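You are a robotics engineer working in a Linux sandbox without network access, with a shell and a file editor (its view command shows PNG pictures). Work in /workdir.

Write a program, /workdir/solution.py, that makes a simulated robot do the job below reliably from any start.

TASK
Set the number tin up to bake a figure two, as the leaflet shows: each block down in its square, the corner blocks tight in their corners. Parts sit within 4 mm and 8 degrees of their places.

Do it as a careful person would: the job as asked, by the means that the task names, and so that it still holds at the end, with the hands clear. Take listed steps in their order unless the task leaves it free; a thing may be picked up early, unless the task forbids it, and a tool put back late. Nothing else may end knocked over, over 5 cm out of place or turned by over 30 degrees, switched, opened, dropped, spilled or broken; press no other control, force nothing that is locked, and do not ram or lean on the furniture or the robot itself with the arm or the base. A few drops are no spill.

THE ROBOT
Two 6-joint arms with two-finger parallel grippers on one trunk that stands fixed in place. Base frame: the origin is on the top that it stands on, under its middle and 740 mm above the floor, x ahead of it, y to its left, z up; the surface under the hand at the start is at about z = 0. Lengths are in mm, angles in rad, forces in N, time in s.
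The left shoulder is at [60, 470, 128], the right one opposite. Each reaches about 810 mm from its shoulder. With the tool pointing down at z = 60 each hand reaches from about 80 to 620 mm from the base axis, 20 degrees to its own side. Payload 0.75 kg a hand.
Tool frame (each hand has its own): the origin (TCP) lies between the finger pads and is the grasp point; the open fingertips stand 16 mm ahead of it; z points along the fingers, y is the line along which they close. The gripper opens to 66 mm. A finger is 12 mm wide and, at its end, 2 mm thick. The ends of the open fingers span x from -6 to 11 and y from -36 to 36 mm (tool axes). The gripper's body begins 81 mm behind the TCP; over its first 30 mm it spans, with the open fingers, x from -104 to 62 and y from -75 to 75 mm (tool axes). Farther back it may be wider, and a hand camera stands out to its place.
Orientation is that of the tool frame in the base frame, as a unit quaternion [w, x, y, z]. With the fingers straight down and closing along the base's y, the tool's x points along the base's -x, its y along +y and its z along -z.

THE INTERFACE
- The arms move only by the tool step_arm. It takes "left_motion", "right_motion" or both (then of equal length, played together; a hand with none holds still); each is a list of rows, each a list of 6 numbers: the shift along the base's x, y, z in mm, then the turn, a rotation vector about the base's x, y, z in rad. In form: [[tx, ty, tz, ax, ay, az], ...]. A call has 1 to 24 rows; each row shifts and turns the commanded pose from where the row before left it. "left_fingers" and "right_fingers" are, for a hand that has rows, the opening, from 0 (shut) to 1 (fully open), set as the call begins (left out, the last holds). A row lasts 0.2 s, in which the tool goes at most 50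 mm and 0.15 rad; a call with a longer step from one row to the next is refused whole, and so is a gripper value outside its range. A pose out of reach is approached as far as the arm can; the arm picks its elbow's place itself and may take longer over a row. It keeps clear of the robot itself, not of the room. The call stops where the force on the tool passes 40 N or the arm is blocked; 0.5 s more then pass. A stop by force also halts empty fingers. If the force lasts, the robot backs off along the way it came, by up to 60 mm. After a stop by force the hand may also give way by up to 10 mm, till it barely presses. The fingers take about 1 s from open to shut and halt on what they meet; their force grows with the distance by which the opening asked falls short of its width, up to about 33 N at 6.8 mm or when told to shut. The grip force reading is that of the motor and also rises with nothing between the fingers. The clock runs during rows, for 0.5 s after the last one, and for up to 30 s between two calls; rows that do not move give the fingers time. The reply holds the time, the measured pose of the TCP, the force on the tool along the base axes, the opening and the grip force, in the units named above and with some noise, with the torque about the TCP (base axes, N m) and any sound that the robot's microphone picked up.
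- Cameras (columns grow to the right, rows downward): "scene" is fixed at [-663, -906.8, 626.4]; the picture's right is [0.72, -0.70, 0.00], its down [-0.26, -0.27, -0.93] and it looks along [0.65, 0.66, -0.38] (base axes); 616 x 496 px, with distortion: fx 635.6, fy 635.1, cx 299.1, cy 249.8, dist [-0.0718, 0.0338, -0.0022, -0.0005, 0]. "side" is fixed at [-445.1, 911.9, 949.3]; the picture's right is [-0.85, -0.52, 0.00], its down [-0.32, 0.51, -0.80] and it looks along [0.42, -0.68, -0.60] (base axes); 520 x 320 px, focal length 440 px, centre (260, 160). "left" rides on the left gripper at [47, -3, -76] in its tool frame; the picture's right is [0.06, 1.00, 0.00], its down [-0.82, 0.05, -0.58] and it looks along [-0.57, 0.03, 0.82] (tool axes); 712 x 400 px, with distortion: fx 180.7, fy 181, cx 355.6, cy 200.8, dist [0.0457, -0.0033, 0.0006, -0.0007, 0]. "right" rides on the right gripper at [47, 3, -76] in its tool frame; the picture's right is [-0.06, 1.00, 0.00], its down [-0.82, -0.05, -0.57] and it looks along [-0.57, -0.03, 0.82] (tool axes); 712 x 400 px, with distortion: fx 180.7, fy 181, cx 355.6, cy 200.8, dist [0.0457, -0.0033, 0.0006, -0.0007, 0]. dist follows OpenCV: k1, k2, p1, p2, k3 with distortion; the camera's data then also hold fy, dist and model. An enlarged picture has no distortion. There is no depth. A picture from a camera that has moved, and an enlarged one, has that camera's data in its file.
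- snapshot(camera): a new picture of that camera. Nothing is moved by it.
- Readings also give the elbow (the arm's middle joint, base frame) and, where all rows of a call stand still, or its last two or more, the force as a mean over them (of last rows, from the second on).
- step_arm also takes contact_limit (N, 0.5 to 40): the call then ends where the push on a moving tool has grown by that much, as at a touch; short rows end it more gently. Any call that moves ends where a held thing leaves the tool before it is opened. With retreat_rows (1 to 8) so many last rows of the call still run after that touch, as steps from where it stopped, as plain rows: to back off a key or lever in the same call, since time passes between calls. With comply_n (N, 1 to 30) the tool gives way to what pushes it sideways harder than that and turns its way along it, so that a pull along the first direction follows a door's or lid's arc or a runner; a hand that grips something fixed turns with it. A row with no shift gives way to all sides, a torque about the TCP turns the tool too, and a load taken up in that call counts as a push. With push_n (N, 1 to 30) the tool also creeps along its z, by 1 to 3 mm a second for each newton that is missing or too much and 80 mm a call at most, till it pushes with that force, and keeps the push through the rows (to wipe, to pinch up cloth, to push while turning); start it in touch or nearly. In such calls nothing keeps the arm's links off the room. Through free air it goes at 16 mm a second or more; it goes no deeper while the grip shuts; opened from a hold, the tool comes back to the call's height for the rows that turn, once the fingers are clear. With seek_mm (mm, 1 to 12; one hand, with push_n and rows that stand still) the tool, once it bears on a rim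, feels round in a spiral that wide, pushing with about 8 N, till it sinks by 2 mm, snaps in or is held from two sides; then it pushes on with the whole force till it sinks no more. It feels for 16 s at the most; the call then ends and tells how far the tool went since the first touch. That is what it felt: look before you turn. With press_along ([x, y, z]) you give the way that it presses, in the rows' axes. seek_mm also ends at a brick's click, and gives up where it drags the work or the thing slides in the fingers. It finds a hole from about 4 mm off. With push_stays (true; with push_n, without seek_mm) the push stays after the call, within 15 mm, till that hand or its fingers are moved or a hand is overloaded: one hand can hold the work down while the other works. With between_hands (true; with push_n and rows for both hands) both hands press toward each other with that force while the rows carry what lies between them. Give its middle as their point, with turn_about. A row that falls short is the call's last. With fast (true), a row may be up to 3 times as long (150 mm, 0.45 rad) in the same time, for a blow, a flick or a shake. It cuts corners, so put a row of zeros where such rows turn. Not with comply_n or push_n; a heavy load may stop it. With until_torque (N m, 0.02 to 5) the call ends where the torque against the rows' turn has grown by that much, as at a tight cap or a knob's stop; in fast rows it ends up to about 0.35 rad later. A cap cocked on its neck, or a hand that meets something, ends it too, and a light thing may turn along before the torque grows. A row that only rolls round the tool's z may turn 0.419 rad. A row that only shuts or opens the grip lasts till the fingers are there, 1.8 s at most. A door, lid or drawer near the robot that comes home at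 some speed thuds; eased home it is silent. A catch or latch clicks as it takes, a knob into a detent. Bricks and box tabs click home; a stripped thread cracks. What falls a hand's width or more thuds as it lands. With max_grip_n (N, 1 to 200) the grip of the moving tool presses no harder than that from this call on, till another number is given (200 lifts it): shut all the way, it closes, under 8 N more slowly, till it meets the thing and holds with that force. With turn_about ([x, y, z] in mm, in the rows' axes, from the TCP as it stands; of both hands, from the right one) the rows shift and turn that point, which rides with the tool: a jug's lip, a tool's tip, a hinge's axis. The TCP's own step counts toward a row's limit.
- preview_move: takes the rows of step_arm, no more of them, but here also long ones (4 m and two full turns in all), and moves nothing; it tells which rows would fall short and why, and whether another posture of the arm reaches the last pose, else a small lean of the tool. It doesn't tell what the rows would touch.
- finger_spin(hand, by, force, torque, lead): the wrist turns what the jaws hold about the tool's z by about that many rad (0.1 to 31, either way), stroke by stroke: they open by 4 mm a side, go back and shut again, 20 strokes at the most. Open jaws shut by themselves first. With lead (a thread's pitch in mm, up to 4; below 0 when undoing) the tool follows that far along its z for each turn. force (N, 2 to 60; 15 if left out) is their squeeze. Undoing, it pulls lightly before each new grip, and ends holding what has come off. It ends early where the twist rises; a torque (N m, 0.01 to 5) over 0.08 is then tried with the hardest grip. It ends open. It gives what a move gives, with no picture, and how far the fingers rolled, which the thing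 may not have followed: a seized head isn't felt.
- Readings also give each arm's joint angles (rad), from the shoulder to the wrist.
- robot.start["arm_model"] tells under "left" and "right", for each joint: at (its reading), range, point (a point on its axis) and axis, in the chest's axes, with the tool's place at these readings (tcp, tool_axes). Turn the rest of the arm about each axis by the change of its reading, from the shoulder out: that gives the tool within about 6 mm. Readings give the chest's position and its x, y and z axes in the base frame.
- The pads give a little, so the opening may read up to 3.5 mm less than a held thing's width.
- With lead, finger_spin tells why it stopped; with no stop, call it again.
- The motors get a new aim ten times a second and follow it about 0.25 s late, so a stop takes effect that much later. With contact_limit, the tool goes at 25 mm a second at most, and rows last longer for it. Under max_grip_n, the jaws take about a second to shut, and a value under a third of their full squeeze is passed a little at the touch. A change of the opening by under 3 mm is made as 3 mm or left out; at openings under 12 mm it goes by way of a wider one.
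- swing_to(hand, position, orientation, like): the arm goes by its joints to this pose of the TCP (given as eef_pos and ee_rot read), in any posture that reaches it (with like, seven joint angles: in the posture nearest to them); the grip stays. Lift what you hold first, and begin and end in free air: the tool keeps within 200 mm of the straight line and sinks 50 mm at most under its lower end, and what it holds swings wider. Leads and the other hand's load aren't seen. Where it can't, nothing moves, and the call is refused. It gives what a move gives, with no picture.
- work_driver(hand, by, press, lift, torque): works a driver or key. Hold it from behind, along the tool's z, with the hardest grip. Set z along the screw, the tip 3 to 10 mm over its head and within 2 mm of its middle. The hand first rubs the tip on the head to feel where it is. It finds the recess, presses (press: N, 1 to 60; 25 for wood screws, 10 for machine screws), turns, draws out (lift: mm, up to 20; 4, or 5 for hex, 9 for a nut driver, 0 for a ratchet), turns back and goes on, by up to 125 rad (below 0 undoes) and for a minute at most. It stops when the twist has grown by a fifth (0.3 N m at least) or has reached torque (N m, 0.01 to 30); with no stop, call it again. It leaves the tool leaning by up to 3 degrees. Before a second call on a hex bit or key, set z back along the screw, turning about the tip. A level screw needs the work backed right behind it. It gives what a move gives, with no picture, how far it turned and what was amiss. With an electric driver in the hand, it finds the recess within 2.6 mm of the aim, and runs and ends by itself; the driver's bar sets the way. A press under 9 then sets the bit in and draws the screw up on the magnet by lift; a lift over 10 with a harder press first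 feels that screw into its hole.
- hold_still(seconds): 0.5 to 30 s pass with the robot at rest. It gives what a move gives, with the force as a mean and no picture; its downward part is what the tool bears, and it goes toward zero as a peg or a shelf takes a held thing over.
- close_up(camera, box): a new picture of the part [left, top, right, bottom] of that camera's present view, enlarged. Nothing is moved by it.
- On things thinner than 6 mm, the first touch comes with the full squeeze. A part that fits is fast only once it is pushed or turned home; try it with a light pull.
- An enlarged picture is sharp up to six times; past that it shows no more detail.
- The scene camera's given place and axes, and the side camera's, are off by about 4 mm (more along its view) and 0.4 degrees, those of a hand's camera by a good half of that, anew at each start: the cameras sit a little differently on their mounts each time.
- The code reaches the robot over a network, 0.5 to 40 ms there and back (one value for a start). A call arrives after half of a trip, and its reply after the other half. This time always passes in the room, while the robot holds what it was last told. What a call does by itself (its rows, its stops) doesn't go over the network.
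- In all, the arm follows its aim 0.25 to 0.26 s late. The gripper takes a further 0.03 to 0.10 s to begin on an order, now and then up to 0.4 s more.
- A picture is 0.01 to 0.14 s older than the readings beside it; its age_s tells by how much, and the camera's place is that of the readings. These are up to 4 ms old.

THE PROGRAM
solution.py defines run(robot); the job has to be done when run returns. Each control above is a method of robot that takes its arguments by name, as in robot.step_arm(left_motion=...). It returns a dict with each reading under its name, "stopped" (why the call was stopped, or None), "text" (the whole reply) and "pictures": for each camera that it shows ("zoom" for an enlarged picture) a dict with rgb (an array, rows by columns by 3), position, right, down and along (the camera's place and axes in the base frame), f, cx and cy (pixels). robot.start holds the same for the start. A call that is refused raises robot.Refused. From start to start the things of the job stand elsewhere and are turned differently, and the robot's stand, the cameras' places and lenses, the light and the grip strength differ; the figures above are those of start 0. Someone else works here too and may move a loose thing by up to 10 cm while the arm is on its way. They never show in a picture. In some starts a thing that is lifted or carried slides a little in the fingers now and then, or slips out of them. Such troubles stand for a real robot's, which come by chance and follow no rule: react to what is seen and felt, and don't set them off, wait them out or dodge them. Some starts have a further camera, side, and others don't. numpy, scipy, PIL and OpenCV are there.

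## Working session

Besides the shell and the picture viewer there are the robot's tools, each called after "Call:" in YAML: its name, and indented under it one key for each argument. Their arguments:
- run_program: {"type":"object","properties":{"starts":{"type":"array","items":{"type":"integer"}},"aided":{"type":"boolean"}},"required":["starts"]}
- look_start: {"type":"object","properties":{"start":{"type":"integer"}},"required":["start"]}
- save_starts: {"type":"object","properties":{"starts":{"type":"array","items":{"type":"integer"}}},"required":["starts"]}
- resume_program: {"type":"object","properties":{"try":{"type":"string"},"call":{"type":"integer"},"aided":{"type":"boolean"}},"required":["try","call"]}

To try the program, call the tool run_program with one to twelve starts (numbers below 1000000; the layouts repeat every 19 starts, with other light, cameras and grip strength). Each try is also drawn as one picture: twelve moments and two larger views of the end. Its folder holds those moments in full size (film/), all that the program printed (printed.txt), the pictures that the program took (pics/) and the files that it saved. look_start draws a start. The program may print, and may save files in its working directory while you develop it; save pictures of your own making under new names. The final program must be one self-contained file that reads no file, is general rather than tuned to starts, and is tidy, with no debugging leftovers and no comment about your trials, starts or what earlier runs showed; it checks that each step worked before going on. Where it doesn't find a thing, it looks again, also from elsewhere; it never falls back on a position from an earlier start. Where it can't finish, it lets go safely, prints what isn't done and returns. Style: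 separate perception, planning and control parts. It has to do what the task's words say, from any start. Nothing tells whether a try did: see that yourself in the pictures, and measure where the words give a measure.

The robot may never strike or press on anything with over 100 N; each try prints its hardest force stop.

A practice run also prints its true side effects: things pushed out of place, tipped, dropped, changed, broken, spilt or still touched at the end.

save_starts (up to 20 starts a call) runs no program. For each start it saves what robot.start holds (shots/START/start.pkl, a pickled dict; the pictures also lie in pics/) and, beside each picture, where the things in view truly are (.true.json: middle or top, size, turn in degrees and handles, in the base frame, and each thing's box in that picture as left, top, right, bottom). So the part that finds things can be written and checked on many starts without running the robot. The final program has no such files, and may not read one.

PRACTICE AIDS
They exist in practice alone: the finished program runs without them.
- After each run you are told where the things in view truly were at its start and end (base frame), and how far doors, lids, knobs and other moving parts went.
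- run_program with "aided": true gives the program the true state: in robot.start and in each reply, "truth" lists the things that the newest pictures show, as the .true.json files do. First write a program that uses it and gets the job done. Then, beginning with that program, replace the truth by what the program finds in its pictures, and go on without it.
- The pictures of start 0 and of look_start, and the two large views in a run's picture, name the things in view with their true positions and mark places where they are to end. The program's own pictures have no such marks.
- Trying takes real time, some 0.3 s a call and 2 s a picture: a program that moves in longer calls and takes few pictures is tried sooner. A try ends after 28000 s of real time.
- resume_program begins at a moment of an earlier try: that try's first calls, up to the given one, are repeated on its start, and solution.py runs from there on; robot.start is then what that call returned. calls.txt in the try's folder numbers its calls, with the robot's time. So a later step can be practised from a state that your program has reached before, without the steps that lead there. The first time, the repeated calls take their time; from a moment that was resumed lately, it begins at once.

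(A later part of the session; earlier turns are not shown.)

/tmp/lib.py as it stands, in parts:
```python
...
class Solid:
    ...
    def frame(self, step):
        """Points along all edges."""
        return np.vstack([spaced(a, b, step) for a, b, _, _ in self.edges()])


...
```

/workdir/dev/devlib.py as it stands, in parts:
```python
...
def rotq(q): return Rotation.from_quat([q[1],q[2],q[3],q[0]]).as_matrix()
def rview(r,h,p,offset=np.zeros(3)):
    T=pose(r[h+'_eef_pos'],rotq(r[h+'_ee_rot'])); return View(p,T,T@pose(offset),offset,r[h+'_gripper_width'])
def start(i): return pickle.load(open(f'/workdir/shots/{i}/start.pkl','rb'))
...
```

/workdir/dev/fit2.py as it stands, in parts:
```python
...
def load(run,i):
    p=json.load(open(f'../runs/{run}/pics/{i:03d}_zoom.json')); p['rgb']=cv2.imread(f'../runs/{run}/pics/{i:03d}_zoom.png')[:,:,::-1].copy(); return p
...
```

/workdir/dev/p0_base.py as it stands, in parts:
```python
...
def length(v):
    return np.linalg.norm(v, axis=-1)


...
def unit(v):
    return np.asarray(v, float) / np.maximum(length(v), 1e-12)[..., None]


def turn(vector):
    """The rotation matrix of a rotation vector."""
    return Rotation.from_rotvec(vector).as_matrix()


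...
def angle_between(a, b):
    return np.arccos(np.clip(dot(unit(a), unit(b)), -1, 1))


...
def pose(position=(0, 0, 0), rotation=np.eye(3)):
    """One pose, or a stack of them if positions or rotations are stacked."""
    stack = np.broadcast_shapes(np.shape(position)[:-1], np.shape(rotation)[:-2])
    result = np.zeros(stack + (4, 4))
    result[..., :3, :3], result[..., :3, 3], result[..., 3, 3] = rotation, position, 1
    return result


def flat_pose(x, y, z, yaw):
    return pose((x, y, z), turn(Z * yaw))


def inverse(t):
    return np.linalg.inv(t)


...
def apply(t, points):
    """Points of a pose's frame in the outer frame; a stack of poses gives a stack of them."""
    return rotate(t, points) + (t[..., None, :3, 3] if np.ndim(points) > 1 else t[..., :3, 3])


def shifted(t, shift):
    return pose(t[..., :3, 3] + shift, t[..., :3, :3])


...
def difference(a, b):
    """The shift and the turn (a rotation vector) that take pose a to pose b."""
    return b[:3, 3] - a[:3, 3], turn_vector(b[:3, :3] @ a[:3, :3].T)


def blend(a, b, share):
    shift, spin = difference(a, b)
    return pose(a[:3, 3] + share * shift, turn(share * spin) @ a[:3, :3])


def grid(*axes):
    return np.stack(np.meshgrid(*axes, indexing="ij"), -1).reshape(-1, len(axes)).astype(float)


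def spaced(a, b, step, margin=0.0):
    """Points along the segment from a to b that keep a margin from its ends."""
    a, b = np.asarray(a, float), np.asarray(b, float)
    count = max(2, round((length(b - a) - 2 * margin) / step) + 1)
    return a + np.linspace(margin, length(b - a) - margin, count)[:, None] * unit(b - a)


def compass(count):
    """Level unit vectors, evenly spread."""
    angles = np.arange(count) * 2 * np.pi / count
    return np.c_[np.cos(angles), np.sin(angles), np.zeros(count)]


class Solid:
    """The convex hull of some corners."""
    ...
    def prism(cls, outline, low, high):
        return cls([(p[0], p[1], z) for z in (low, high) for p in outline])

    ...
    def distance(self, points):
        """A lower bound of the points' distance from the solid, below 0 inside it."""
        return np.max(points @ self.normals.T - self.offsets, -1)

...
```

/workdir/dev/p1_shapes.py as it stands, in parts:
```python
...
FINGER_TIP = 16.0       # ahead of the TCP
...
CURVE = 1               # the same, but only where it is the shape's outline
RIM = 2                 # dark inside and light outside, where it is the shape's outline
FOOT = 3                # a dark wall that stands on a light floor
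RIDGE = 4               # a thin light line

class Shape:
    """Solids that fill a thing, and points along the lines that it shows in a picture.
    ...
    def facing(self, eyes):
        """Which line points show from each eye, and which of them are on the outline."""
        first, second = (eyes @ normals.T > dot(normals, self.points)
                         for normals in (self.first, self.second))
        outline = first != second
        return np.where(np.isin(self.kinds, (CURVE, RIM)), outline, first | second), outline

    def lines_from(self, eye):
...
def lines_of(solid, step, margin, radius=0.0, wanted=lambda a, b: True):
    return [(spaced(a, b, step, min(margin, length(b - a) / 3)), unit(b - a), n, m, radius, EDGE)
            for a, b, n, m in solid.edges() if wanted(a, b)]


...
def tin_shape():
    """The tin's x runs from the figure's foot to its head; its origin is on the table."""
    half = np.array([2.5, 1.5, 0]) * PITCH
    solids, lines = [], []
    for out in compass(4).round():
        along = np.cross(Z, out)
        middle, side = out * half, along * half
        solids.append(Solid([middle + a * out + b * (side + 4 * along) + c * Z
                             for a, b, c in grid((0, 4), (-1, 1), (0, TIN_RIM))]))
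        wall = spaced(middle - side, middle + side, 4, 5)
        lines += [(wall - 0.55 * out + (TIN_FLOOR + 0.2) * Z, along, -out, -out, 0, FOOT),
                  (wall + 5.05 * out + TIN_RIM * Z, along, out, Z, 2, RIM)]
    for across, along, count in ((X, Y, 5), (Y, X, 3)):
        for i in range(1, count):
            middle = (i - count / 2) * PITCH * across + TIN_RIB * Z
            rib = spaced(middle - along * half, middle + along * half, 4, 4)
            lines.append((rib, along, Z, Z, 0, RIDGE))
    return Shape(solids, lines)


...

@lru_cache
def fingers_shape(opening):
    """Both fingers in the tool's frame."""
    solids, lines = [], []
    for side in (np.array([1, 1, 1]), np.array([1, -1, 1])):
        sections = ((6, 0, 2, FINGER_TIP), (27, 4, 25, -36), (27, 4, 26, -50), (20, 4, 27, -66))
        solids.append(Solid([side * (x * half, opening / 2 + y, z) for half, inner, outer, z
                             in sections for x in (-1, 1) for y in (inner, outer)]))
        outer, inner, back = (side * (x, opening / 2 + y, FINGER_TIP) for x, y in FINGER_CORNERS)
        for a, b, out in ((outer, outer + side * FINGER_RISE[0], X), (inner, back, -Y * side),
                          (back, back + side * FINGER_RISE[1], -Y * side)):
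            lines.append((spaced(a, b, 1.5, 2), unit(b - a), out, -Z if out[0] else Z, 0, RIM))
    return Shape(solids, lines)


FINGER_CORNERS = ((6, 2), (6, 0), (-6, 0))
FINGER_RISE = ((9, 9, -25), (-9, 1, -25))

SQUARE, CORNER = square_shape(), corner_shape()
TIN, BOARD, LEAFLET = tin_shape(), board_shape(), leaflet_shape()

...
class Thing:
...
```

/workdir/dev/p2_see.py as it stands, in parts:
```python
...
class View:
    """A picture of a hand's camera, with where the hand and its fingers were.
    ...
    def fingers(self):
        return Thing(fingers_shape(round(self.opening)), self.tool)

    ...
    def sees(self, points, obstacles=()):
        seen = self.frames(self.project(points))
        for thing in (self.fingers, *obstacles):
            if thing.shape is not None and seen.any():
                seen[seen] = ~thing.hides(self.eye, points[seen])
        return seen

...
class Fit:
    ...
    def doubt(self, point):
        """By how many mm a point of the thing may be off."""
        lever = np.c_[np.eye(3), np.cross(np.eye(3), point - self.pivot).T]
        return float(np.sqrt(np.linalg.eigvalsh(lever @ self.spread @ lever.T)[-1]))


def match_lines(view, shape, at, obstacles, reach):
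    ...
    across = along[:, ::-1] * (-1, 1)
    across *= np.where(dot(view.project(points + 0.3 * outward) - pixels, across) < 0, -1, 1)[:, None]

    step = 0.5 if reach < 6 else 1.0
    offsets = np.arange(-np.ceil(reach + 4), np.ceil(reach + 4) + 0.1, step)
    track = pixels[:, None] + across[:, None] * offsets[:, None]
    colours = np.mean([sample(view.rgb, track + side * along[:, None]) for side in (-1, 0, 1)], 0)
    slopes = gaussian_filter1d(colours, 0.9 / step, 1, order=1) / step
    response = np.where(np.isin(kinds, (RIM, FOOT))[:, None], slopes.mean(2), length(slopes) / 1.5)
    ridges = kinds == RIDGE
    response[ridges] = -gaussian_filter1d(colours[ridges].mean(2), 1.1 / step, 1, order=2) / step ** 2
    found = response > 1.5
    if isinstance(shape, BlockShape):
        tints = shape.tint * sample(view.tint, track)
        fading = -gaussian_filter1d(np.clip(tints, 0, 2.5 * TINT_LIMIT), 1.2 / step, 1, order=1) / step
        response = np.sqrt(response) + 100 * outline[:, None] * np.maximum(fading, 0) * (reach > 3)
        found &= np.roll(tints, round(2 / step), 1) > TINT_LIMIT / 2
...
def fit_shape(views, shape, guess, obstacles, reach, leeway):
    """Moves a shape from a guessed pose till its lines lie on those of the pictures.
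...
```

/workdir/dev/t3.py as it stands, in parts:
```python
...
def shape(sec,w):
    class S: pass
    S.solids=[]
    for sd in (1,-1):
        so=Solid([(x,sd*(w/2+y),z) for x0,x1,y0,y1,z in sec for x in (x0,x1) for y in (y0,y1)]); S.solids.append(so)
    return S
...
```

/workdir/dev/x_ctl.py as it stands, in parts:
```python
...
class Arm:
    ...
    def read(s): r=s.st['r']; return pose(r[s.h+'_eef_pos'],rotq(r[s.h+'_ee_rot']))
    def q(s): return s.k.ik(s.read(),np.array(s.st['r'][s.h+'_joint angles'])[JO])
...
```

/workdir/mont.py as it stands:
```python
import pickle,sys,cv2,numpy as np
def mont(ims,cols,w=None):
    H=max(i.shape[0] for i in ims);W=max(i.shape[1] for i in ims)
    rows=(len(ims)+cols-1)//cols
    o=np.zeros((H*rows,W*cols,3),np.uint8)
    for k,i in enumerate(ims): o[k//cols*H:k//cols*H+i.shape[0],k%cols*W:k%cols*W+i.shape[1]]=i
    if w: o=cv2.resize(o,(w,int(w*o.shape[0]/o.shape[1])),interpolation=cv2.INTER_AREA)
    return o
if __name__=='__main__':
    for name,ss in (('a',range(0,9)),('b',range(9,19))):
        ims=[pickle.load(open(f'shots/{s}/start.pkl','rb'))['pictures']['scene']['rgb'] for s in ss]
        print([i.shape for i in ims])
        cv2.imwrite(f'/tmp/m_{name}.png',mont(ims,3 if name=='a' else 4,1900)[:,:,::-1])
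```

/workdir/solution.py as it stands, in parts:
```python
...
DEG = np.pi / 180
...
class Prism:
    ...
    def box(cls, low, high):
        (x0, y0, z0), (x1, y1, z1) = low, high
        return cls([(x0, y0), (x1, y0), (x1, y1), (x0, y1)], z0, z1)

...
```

View /tmp/a.png

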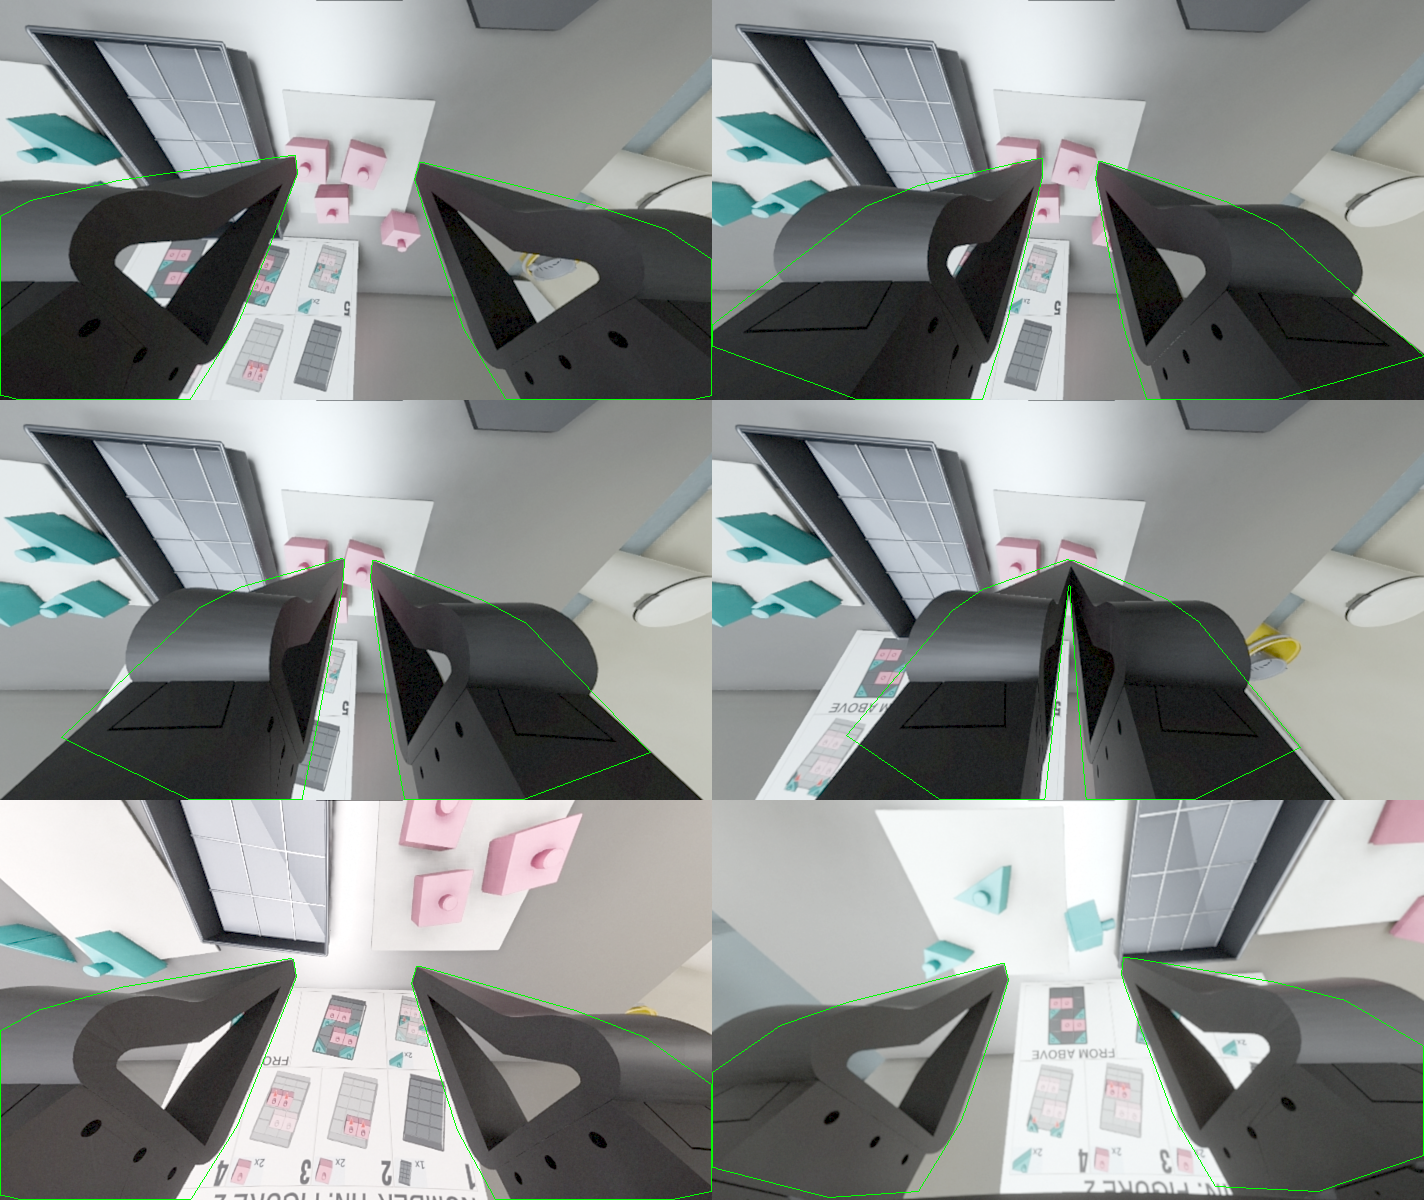

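```bash
cd /workdir/dev; python - <<'E'
s=open('p1_shapes.py').read()
a=s.index('@lru_cache'); b=s.index('SQUARE, CORNER =')
s=s[:a]+'''@lru_cache
def fingers_shape(opening):
    """Both fingers in the tool's frame. Sections are x from, x to, y from, y to and z."""
    taper = ((-2, 8.5, 0, 1.5, FINGER_TIP), (-22, 20, 5, 23, -37))
    belly = ((-22, 21, 5, 23, -37), (-25, 26, 5, 24, -43), (-25, 26, 5, 24, -50),
             (-20, 20, 5, 28, -76))
    outline = (((8.4, 1.1, FINGER_TIP), (11.9, 11.9, -4), X),
               ((8.4, 0.1, FINGER_TIP), (-1.6, 0.1, FINGER_TIP), -Y),
               ((-1.6, 0.1, FINGER_TIP), (-8.8, 2.1, -4), -Y))
    solids, lines, out = [], [], Y * opening / 2
    for side in ((1, 1, 1), (1, -1, 1)):
        solids += [Solid([(out + (x, y, s[4])) * side for s in part for x in s[:2] for y in s[2:4]])
                   for part in (taper, belly)]
        for a, b, normal in outline:
            a, b, normal = (out + a) * side, (out + b) * side, normal * side
            lines.append((spaced(a, b, 1.5, 2), unit(b - a), normal, normal, 0, SHADE))
    return Shape(solids, lines)


'''+s[b:]
s=s.replace('''RIM = 2                 # dark inside and light outside, where it is the shape's outline
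FOOT = 3                # a dark wall that stands on a light floor
''','''SHADE = 2               # dark inside and light outside
RIM = 3                 # the same, but only where it is the shape's outline
''').replace('0, FOOT),','0, SHADE),')
s=s.replace('''        return np.where(np.isin(self.kinds, (CURVE, RIM)), outline, first | second), outline
''','''        shows = first | second | (self.kinds == SHADE)
        return np.where(np.isin(self.kinds, (CURVE, RIM)), outline, shows), outline
''')
open('p1_shapes.py','w').write(s)
s=open('p2_see.py').read()
s=s.replace('(RIM, FOOT)','(SHADE, RIM)').replace("if thing.shape is not None and seen.any():","if seen.any():")
open('p2_see.py','w').write(s)
E
cat > t4.py <<'E'
from devlib import *
p,off=pickle.load(open('/tmp/fing.pkl','rb'))
t=time.time()
for i in range(19):
  for k,h in enumerate(('left','right')):
    v=rview(start(i),h,start(i)['pictures'][h])
    f=fit_shape([v],v.fingers.shape,v.tool,None,7,[4,4,4,1e-4,1e-4,1e-4])
    print(i,h,(inverse(v.tool)@f.pose)[:3,3]-off[2*i+k],f.hits,round(f.support,2),round(f.doubt(f.pivot),2))
print(time.time()-t)
E
python t4.py; cd ..; python - <<'E'
import pickle,cv2,numpy as np
from mont import mont
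ims=[]
for i in (0,2,5,15,16,18):
  s=pickle.load(open(f'shots/{i}/start.pkl','rb')); p=s['pictures']['scene']; im=p['rgb'][:,:,::-1].copy()
  R=np.array([p['right'],p['down'],p['along']])
  def pr(P): q=R@(np.array(P)-p['position']); return tuple(np.int32(q[:2]/q[2]*p['f']+[p['cx'],p['cy']]).tolist())
  for z in (0,100,200,300,400):
    cv2.circle(im,pr([0,0,z]),3,(0,0,255),-1); cv2.circle(im,pr([-100,0,z]),3,(0,255,0),-1); cv2.circle(im,pr([0,100,z]),3,(255,0,0),-1)
  ims.append(im)
cv2.imwrite('/tmp/a.png',mont(ims,3))
E
```

```text
0 left [-0.05  0.03  0.07] 58 0.91 0.28
0 right [-0.04 -0.   -0.05] 47 0.73 0.3
1 left [-0.11  0.02  0.21] 64 1.0 0.26
1 right [-0.07  0.05  0.04] 59 0.92 0.28
2 left [-0.07  0.08  0.02] 63 0.98 0.28
2 right [-0.03  0.01 -0.  ] 62 0.97 0.25
3 left [-0.12  0.03  0.06] 54 0.84 0.28
3 right [-0.1   0.03  0.13] 58 0.91 0.28
4 left [-0.17  0.04  0.03] 54 0.84 0.27
4 right [-0.34  0.22  1.06] 41 0.64 0.39
5 left [-0.08  0.04  0.14] 61 0.95 0.28
5 right [-0.03  0.02 -0.02] 64 1.0 0.24
6 left [-0.03  0.02  0.01] 64 1.0 0.3
6 right [-0.03 -0.   -0.05] 61 0.95 0.27
7 left [ 0.03  0.03 -0.06] 53 0.83 0.26
7 right [ 0.03  0.03 -0.12] 62 0.97 0.28
8 left [-0.13  0.05  0.26] 64 1.0 0.26
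8 right [-0.09  0.01  0.08] 64 1.0 0.25
9 left [-0.04  0.01 -0.02] 54 0.84 0.28
9 right [-0.05  0.    0.08] 58 0.91 0.31
10 left [-0.11  0.01  0.18] 58 0.91 0.28
10 right [-0.06  0.08  0.05] 59 0.92 0.32
11 left [-0.12  0.03  0.21] 51 0.8 0.27
11 right [-0.12  0.    0.18] 64 1.0 0.25
12 left [ 0.66  0.53 -1.88] 55 0.86 0.25
12 right [-0.12  0.04  0.29] 64 1.0 0.25
13 left [-0.07 -0.02  0.12] 50 0.78 0.28
13 right [-0.06  0.05  0.09] 57 0.89 0.27
14 left [-0.09  0.05  0.13] 56 0.88 0.29
14 right [-0.12  0.02  0.2 ] 64 1.0 0.27
15 left [-0.02 -0.02 -0.06] 61 0.95 0.27
15 right [-0.05 -0.03  0.01] 57 0.89 0.28
16 left [-0.11 -0.02  0.14] 55 0.86 0.29
16 right [-0.12 -0.03  0.21] 64 1.0 0.27
17 left [ 1.19 -1.09 -3.22] 55 0.86 0.31
17 right [-0.07  0.02  0.11] 60 0.94 0.29
18 left [-0.12  0.07  0.28] 61 0.95 0.3
18 right [-0.07  0.07  0.35] 64 1.0 0.31
0.7492754459381104
```

View /tmp/a.png

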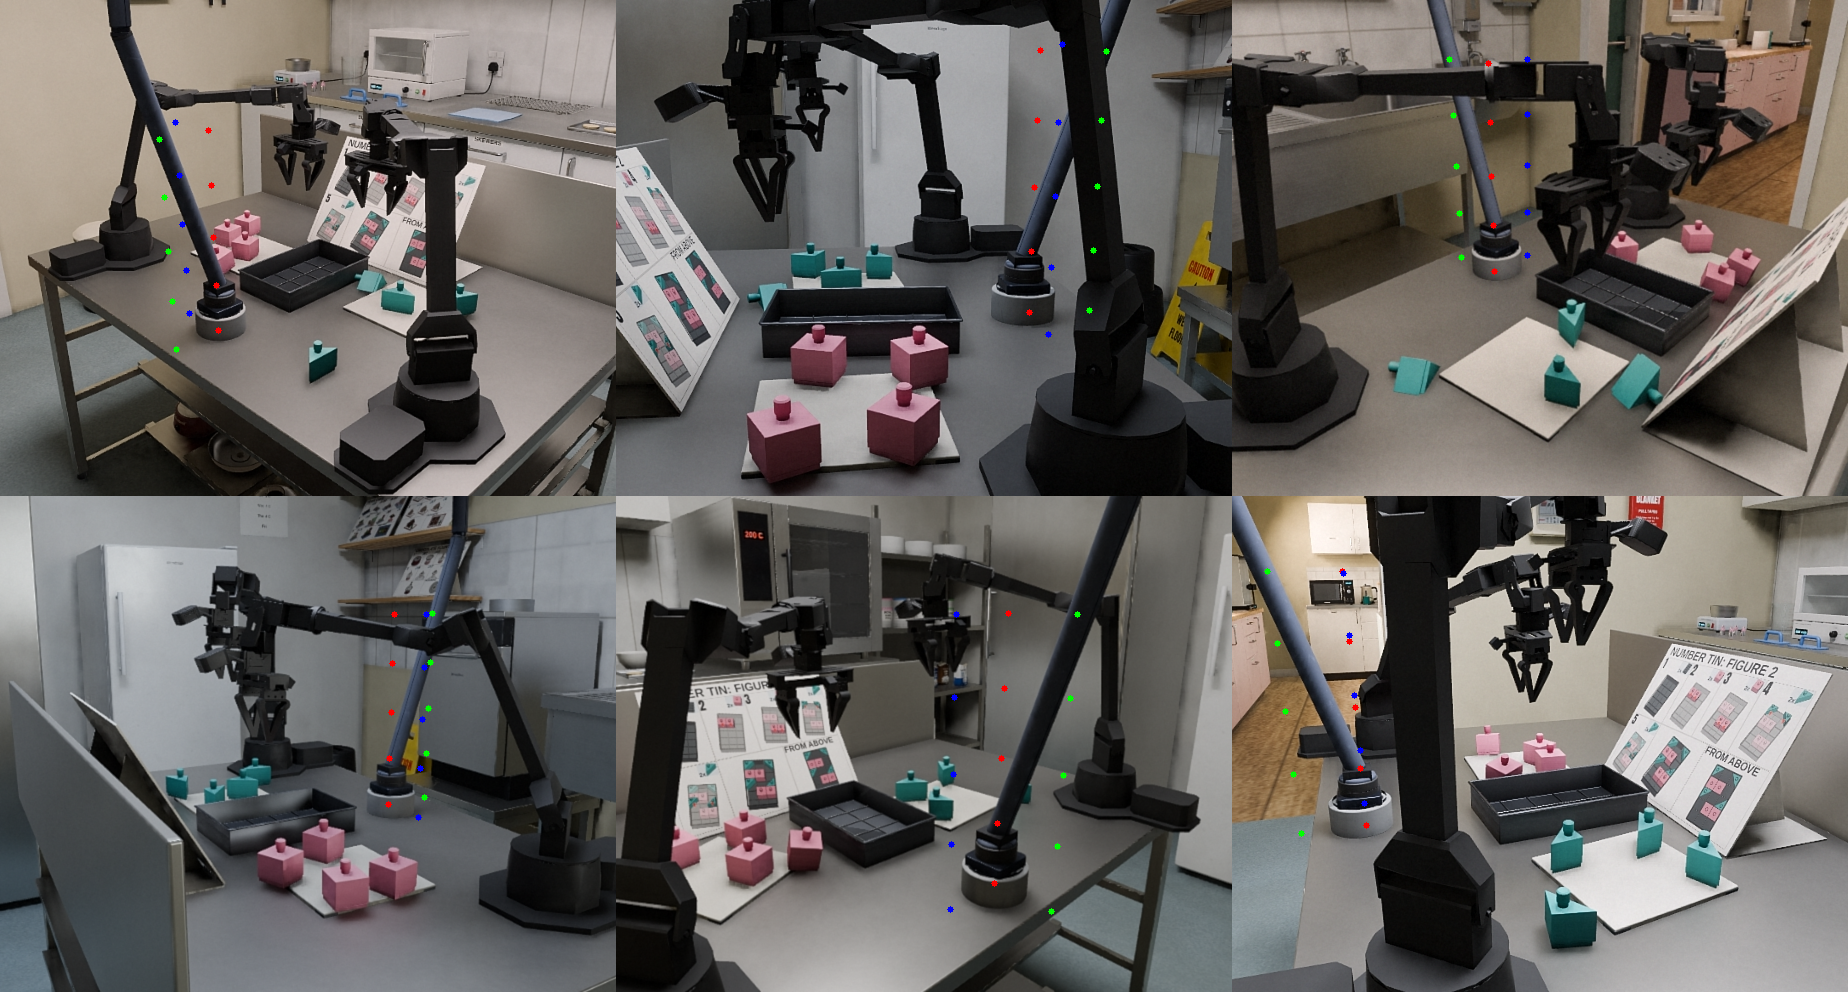

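```bash
cd /workdir/dev; cat > p4_plan.py <<'E'

# ======================================================================================
# Planning
# ======================================================================================

DOWN = np.diag([-1.0, 1.0, -1.0])           # the tool pointing down and closing along y
PAD = np.array([3.0, 0.0, 8.0])             # where the fingers hold a knob's middle
CAMERA = np.array([47.0, 0.0, -76.0])       # the hand's camera, in the tool's frame
SIGHT = unit([-0.1, 0.0, 1.0])              # the middle of what the fingers leave it to see
GRIP_OPENING = 40.0                         # of the fingers on their way round a knob
HOLD_OPENING = 2 * KNOB_RADIUS

JOINT_LOW = np.array([-2.9, -1.2, 0.3, -2.0, 0.3, -2.85])
JOINT_HIGH = np.array([2.9, 1.33, 2.7, 2.0, 2.12, 2.85])


def about(axis, angles):
    return turn(np.multiply.outer(angles, axis))


class Hand:
    """An arm's geometry, and by how much its hand is really off what its motors tell.

    The joints are counted alike for both arms: swing, lean, bend, roll, pitch and spin.
    """

    def __init__(self, side, model, chest):
        points = np.array(model["point"], float)
        self.side, self.outward = side, np.sign(points[1, 1]) * Y
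        self.shoulder = points[1] + chest
        self.upper, self.fore = length(points[3] - points[1]), length(points[5] - points[3])
        self.wrist = length(model["tcp"] - points[5])
        self.sag, self.rise, self.offset = np.eye(3), 0.0, np.zeros(3)

    def true(self, reading):
        """Where the fingers are at a reading of the tool's pose."""
        return pose(reading[..., :3, 3] + self.rise * Z,
                    self.sag @ reading[..., :3, :3]) @ pose(self.offset)

    def as_read(self, tool):
        tool = tool @ pose(-self.offset)
        return pose(tool[..., :3, 3] - self.rise * Z, self.sag.T @ tool[..., :3, :3])

    def reading_at(self, joints):
        swing, lean, bend, roll, pitch, spin = np.moveaxis(joints, -1, 0)
        upper = about(Z, swing) @ about(Y, lean)
        fore = upper @ about(Y, bend)
        tool = fore @ about(Z, roll) @ about(Y, pitch) @ about(Z, spin)
        return pose(self.shoulder + self.upper * upper[..., 2] + self.fore * fore[..., 2]
                    + self.wrist * tool[..., 2], tool)

    def joints_at(self, reading):
        wrist = reading[..., :3, 3] - self.wrist * reading[..., :3, 2] - self.shoulder
        swing = np.arctan2(wrist[..., 1], wrist[..., 0])
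        bend = np.arccos(np.clip((dot(wrist, wrist) - self.upper ** 2 - self.fore ** 2)
                                 / (2 * self.upper * self.fore), -1, 1))
        lean = angle_between(wrist, Z) - np.arctan2(self.fore * np.sin(bend),
                                                    self.upper + self.fore * np.cos(bend))
        rest = about(Y, -lean - bend) @ about(Z, -swing) @ reading[..., :3, :3]
        return np.stack([swing, lean, bend, np.arctan2(rest[..., 1, 2], rest[..., 0, 2]),
                         np.arccos(np.clip(rest[..., 2, 2], -1, 1)),
                         np.arctan2(rest[..., 2, 1], -rest[..., 2, 0])], -1)

    def joints_for(self, tool):
        return self.joints_at(self.as_read(tool))

    def strain(self, tool):
        """How awkward poses of the tool are for the arm; infinite where they are out of reach."""
        joints = self.joints_for(tool)
        margins = np.minimum(joints - JOINT_LOW, JOINT_HIGH - joints)
        cost = np.sum(np.maximum(1 - margins / 0.3, 0) ** 2, -1) + 0.5 * joints[..., 3] ** 2
        return np.where(margins.min(-1) > 0, cost, np.inf)


def skin(xs, ys, zs, step=22):
    """Points all over the surface of a box."""
    spans = [np.linspace(a, b, int(np.ceil((b - a) / step)) + 1) for a, b in (xs, ys, zs)]
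    points = grid(*spans)
    return points[np.any((points == points[0]) | (points == points[-1]), 1)]


GRIPPER_BODY = np.vstack([
    skin((-24, 30), (-75, 75), (-92, -63)),         # the fingers' rail
    skin((40, 62), (-12, 12), (-88, -66)),          # the camera
    skin((-30, 30), (-24, 24), (-225, -100), 32),   # the motors up to the wrist
    skin((-112, -60), (-22, 22), (-130, -90))])     # the housing opposite the camera


@lru_cache
def gripper_points(opening):
    """Points of the gripper in the tool's frame, and the room that each is to be given."""
    fingers = np.vstack([solid.wire for solid in fingers_shape(opening).solids[::2]])
    room = np.r_[2 + 0.08 * (FINGER_TIP - fingers[:, 2]), np.full(len(GRIPPER_BODY), 9.0)]
    return np.vstack([fingers, GRIPPER_BODY]), room


def robot_itself(hands):
    """The post in the middle and the bases of the arms."""
    ring = compass(12)
    solids = [Solid.prism(48 * ring, 0, 105),
              Solid(np.vstack([24 * ring + (0, 0, 100), 24 * ring + (-190, 0, 600)]))]
    for hand in hands:
        foot = hand.shoulder * (1, 1, 0)
        solids += [Solid.prism(foot + 108 * ring, 0, 12), Solid.prism(foot + 72 * ring, 0, 80),
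                   Solid.prism(foot + 50 * ring, 0, 420)]
    return [Thing(Shape([solid], lines_of(solid, 500, 0)), np.eye(4)) for solid in solids]


def room_around(points, things, enough=40.0):
    """How far points are from the table and from the nearest thing, if nearer than enough."""
    room = np.minimum(points[..., 2], enough)
    for thing in things:
        corners = apply(thing.pose, thing.shape.corners)
        near = np.all((points > corners.min(0) - enough) & (points < corners.max(0) + enough), -1)
        if near.any():
            room[near] = np.minimum(room[near], thing.distance(points[near]))
    return room


def gripper_room(tools, opening, things):
    """By how many mm the gripper has more room than it needs, at each of these poses."""
    points, needed = gripper_points(round(opening))
    return np.min(room_around(apply(tools, points), things, 25.0) - needed, -1)


def crowding(room):
    return np.where(room < 0, np.inf, 2 * np.maximum(1 - room / 8, 0) ** 2)


def tool_attitudes(tilts, count=24):
    """The tool turned all round the upright, and tilted about the line along which it closes.

    At a tilt above 0 its camera is on the lower side. Returns the rotations and their tilts.
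    """
    azimuth, tilt = grid(np.arange(count) * 2 * np.pi / count, np.array(tilts) * DEG).T
    return about(Z, azimuth) @ DOWN @ about(Y, -tilt), tilt


def plan_look(hand, now, target, distance, things, lowest=120.0, prefer=None):
    """A pose of the tool from which its camera sees a point from above, or None."""
    attitudes, _ = tool_attitudes((-15, 0, 10, 20, 30, 40, 50))
    tools = pose(target - attitudes @ (CAMERA + distance * SIGHT), attitudes)
    way = np.abs(hand.joints_for(tools) - hand.joints_for(now)).max(1)
    cost = (hand.strain(tools) + (angle_between(attitudes @ SIGHT, -Z) / 0.4) ** 2 + 0.3 * way
            + crowding(gripper_room(tools, FULL_OPENING, things) - 8))
    if prefer is not None:
        cost += 8 * angle_between(attitudes[:, :, 0] * (1, 1, 0), prefer) ** 2
    cost[tools[:, 2, 3] < lowest] = np.inf
    return tools[np.argmin(cost)] if np.isfinite(cost.min()) else None


def plan_travel(hand, now, goal, opening, load, things):
    """The joints along a clear way between two poses; load is a thing in the tool's frame."""
    def way_over(stops):
        joints = hand.joints_for(np.array(stops))
        legs = [np.linspace(a, b, 2 + int(np.abs(b - a).max() / 0.03))[1:]
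                for a, b in zip(joints, joints[1:])]
        return np.vstack([joints[:1], *legs])

    def least_room(joints):
        tools = hand.true(hand.reading_at(joints))
        room = gripper_room(tools, opening, things)
        if load is not None:
            carried = apply(tools @ load.pose, np.vstack([s.wire for s in load.shape.solids[:2]]))
            room = np.minimum(room, room_around(carried, things).min(1) - 3)
        return np.min(room - np.minimum(min(room[0], room[-1]) - 2, 5))

    def raised(tool, by):
        """The tool higher up, and drawn in as far as the arm needs it to get there."""
        inward = unit((hand.shoulder - tool[:3, 3]) * (1, 1, 0))
        tools = shifted(tool, by * Z + np.outer((0, 15, 30, 60, 100), inward))
        return next(iter(tools[np.isfinite(hand.strain(tools))]), tool)

    routes = [[now, goal]] + [[now, raised(now, by), raised(goal, by), goal] for by in (25, 60, 110)]
    routes.append([now, raised(now, 60), resting_pose(hand), raised(goal, 60), goal])
    return next((way for way in map(way_over, routes) if least_room(way) >= 0), None)


def resting_pose(hand):
    """High up at the hand's own side, out of the other one's way."""
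    return pose(hand.shoulder * (1, 1, 0) + (230, 0, 290), DOWN)

E
cat > p5_control.py <<'E'

# ======================================================================================
# Control
# ======================================================================================

FRICTION = np.array([3, 9, 9, 3, 4, 4]) * 1e-3      # how far each joint trails its command
ROW_SHIFT, ROW_TURN = 34.0, 0.1                     # the most that a row of a way covers
STRIP = (178, 0, 534, 200)                          # the free part of a hand's picture


class Trouble(Exception):
    """A step did not go as planned."""


class Link:
    """The robot and its newest readings, which tell of both arms."""

    def __init__(self, robot):
        self.robot, self.readings = robot, robot.start

    def step(self, **orders):
        try:
            self.readings = self.robot.step_arm(**orders)
        except self.robot.Refused as refusal:
            raise Trouble(f"a move was refused: {refusal}") from refusal
        return self.readings["stopped"]


class Arm:
    """Moves one hand, leading each joint by what its friction makes it trail."""

    def __init__(self, link, hand):
        self.link, self.hand, self.side = link, hand, hand.side
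        self.wanted = self.joints       # the joints that were last asked for
        self.lead = np.zeros(6)         # how far the command is ahead of them
        self.touching = False
        self.white = None

    @property
    def reading(self):
        w, x, y, z = self.link.readings[f"{self.side}_ee_rot"]
        return pose(self.link.readings[f"{self.side}_eef_pos"],
                    Rotation.from_quat([x, y, z, w]).as_matrix())

    @property
    def tool(self):
        return self.hand.true(self.reading)

    @property
    def joints(self):
        return self.hand.joints_at(self.reading)

    @property
    def opening(self):
        return float(self.link.readings[f"{self.side}_gripper_width"])

    def follow(self, way, touch=False, rest=2):
        """Goes through rows of joints. With touch, the way may end against something.

        A free arm takes its bearings from the readings before each move. One that touches
        something keeps those it had, so that it never presses harder from move to move.
        """
        before, rows = self.joints, []
        last = self.hand.reading_at(self.wanted + self.lead)
        moving = np.abs(way - self.wanted).max(0) > (0.0005, 0.0007, 0.0007, 0.002, 0.0015, 0.003)
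        for joints in way:
            change = joints - self.wanted
            self.lead = np.where(moving & (np.abs(change) > 1e-5), np.sign(change) * FRICTION, self.lead)
            self.wanted = joints
            aim = self.hand.reading_at(joints + self.lead)
            rows.append(np.concatenate(difference(last, aim)).tolist())
            last = aim
        rows += [[0.0] * 6] * rest
        stopped = None
        for i in range(0, len(rows), 24):
            stopped = stopped or self.link.step(**{f"{self.side}_motion": rows[i:i + 24]})
        self.touching = touch and not stopped
        if not self.touching:
            went = self.joints - before
            slid = (np.abs(went) > 0.002) & (went * self.lead > 0)
            trail = np.clip(self.wanted + self.lead - self.joints, -FRICTION, FRICTION)
            self.lead = np.zeros(6) if stopped else np.where(slid, self.lead, trail)
            self.wanted = self.joints
        if stopped:
            raise Trouble(f"the {self.side} arm was stopped: {stopped}")

    def travel(self, way):
        """Follows a finely spaced way of joints, easing in and out."""
        poses = self.hand.reading_at(way)
        steps = [difference(a, b) for a, b in zip(poses, poses[1:])]
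        done = np.cumsum([0] + [max(length(shift) / ROW_SHIFT, length(spin) / ROW_TURN, 1e-6)
                                for shift, spin in steps])
        count = int(np.ceil(done[-1])) + 2
        pace = np.minimum(np.minimum(np.arange(count) + 1, count - np.arange(count)), 2)
        marks = np.cumsum(pace) / pace.sum() * done[-1]
        self.follow(np.stack([np.interp(marks, done, column) for column in way.T], -1))

    def move(self, *tools, step=20.0, touch=False):
        """Goes in straight lines through these poses of the tool, step mm a row."""
        at, poses = self.hand.true(self.hand.reading_at(self.wanted)), []
        for tool in tools:
            shift, spin = difference(at, tool)
            count = int(np.ceil(max(length(shift) / step, length(spin) / (0.004 * step + 0.02), 1)))
            poses += [blend(at, tool, (i + 1) / count) for i in range(count)]
            at = tool
        way = self.hand.joints_for(np.array(poses))
        if np.abs(np.diff(np.vstack([self.wanted, way]), axis=0)).max() > 1.0:
            raise Trouble(f"the {self.side} arm has no straight way there")
        self.follow(way, touch)

    def settle(self, tool, point, within, tries=3):
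        """Corrects the pose till a point of the tool's frame is within so many mm of its place."""
        for _ in range(tries):
            if length(apply(self.tool, point) - apply(tool, point)) > within:
                self.move(tool)

    def set_fingers(self, opening):
        self.link.step(**{f"{self.side}_motion": [[0.0] * 6] * 3,
                          f"{self.side}_fingers": opening / FULL_OPENING})
        if not self.touching:
            self.wanted = self.joints

    def look(self, box=STRIP):
        """A picture of the hand's camera: a part of it enlarged, or with box None all of it."""
        if box is None:
            picture = self.link.robot.snapshot(camera=self.side)["pictures"][self.side]
        else:
            picture = self.link.robot.close_up(camera=self.side, box=list(box))["pictures"]["zoom"]
        return View(picture, self.reading, self.tool, self.hand.offset, self.opening, self.white)

E
cat > t5.py <<'E'
from devlib import *
s=start(0)
for h in ('left','right'):
    H=Hand(h,s['arm_model'][h],np.array(s['chest position'])); T=pose(s[h+'_eef_pos'],rotq(s[h+'_ee_rot'])); q=H.joints_at(T); print(q,s[h+'_joint angles'],difference(H.reading_at(q),T),H.strain(T))
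    print('rest',H.joints_for(resting_pose(H)))
    things=robot_itself([H])+[Thing(LEAFLET,flat_pose(380,0,0,0))]
    o=H.outward
    for tg,d,pf in ((np.array([290,0,0])+o*20,380,o),(np.array([280,0,0])+o*200,370,o),(np.array([280,0,0])+o*370,370,o),(np.array([520,0,60])+o*120,420,-X)):
        t=time.time(); L=plan_look(H,T,tg,d,things,240,pf)
        if L is None: print('none');continue
        w=plan_travel(H,T,L,66,None,things[:-1]); print(L[:3,3],L[:3,2],L[:3,0],H.joints_for(L),None if w is None else len(w),time.time()-t); T=L
print(len(gripper_points(40)[0]))
E
python t5.py
```

```text
[-0.91  0.51  0.99  0.    1.66 -0.91] [0.913, 0.316, 0.0, 1.183, 0.0, 1.66, 0.908] (array([ 0., -0., -0.]), array([-0., -0., -0.])) 2.4270536021800493e-07
rest [ 0.   -0.21  1.57  0.    1.78  0.  ]
[290.    63.41 299.12] [-0.   -0.17 -0.98] [ 0.    0.98 -0.17] [-1.02  0.53  0.68 -0.09  1.78  0.53] 49 0.014770984649658203
[280.   189.82 292.16] [ 0.  0. -1.] [0. 1. 0.] [-0.9   0.21  1.15  0.    1.79  0.67] 17 0.010624885559082031
[280.   359.82 292.16] [ 0.  0. -1.] [0. 1. 0.] [-0.46 -0.16  1.52  0.    1.78  1.11] 16 0.010392427444458008
[353.55 120.   358.71] [ 0.5   0.   -0.87] [-0.87  0.   -0.5 ] [-1.07  0.43  0.71  0.46  1.71 -0.93] 69 0.011876106262207031
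[ 0.91  0.5   1.01 -0.    1.65  0.91] [0.909, 0.3, 0.0, 1.204, 0.0, 1.651, 0.906] (array([ 0.,  0., -0.]), array([ 0., -0., -0.])) 5.696166513363128e-07
rest [ 0.   -0.21  1.57  0.    1.78  0.  ]
[290.   -63.41 299.12] [ 0.    0.17 -0.98] [-0.   -0.98 -0.17] [ 1.02  0.54  0.68  0.09  1.78 -0.53] 49 0.011670589447021484
[ 280.   -189.82  292.16] [ 0.  0. -1.] [-0. -1.  0.] [ 0.91  0.21  1.14  0.    1.79 -0.67] 17 0.012425661087036133
[ 280.   -359.82  292.16] [ 0.  0. -1.] [-0. -1.  0.] [ 0.47 -0.16  1.52  0.    1.78 -1.11] 16 0.011717796325683594
[ 353.55 -120.    358.71] [ 0.5   0.   -0.87] [-0.87  0.   -0.5 ] [ 1.07  0.43  0.71 -0.46  1.72  0.93] 69 0.012605905532836914
236
```

```bash
cd /workdir/dev; cat > x3.py <<'E'
import pickle
class Rec:
    def __init__(s,robot): s.r=robot; s.start=robot.start; s.Refused=robot.Refused; s.last=robot.start; s.pics=[]; s.moves=[]
    def step_arm(s,**k):
        s.last=s.r.step_arm(**k); s.moves.append((k,{a:b for a,b in s.last.items() if a!='pictures'})); return s.last
    def keep(s,cam,r): s.pics.append((cam,{a:b for a,b in s.last.items() if a!='pictures'},list(r['pictures'].values())[0],r.get('truth'))); return r
    def snapshot(s,camera): return s.keep(camera,s.r.snapshot(camera=camera))
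    def close_up(s,camera,box): return s.keep(camera,s.r.close_up(camera=camera,box=box))
def run(robot):
    robot=Rec(robot); link=Link(robot); s=robot.start
    arms=[Arm(link,Hand(h,s['arm_model'][h],np.array(s['chest position']))) for h in ('left','right')]
    things=robot_itself([a.hand for a in arms])
    def go(a,T): a.travel(plan_travel(a.hand,a.tool,T,66,None,things))
    go(arms[1],resting_pose(arms[1].hand))
    for a in arms:
        o=a.hand.outward
        for tg,d,pf,boxes in ((np.array([520,0,60])+o*100,400,-X,[None]),(np.array([290,0,0])+o*20,380,o,[STRIP,None]),(np.array([280,0,0])+o*200,370,o,[STRIP]),(np.array([280,0,0])+o*370,370,o,[STRIP])):
            go(a,plan_look(a.hand,a.tool,tg,d,things,270,pf))
            for b in boxes: a.look(b)
    pickle.dump((s,robot.pics,robot.moves),open('log.pkl','wb'))
E
cat p0_base.py p1_shapes.py p2_see.py p4_plan.py p5_control.py x3.py > ../solution.py
```

```text
(no output)
```

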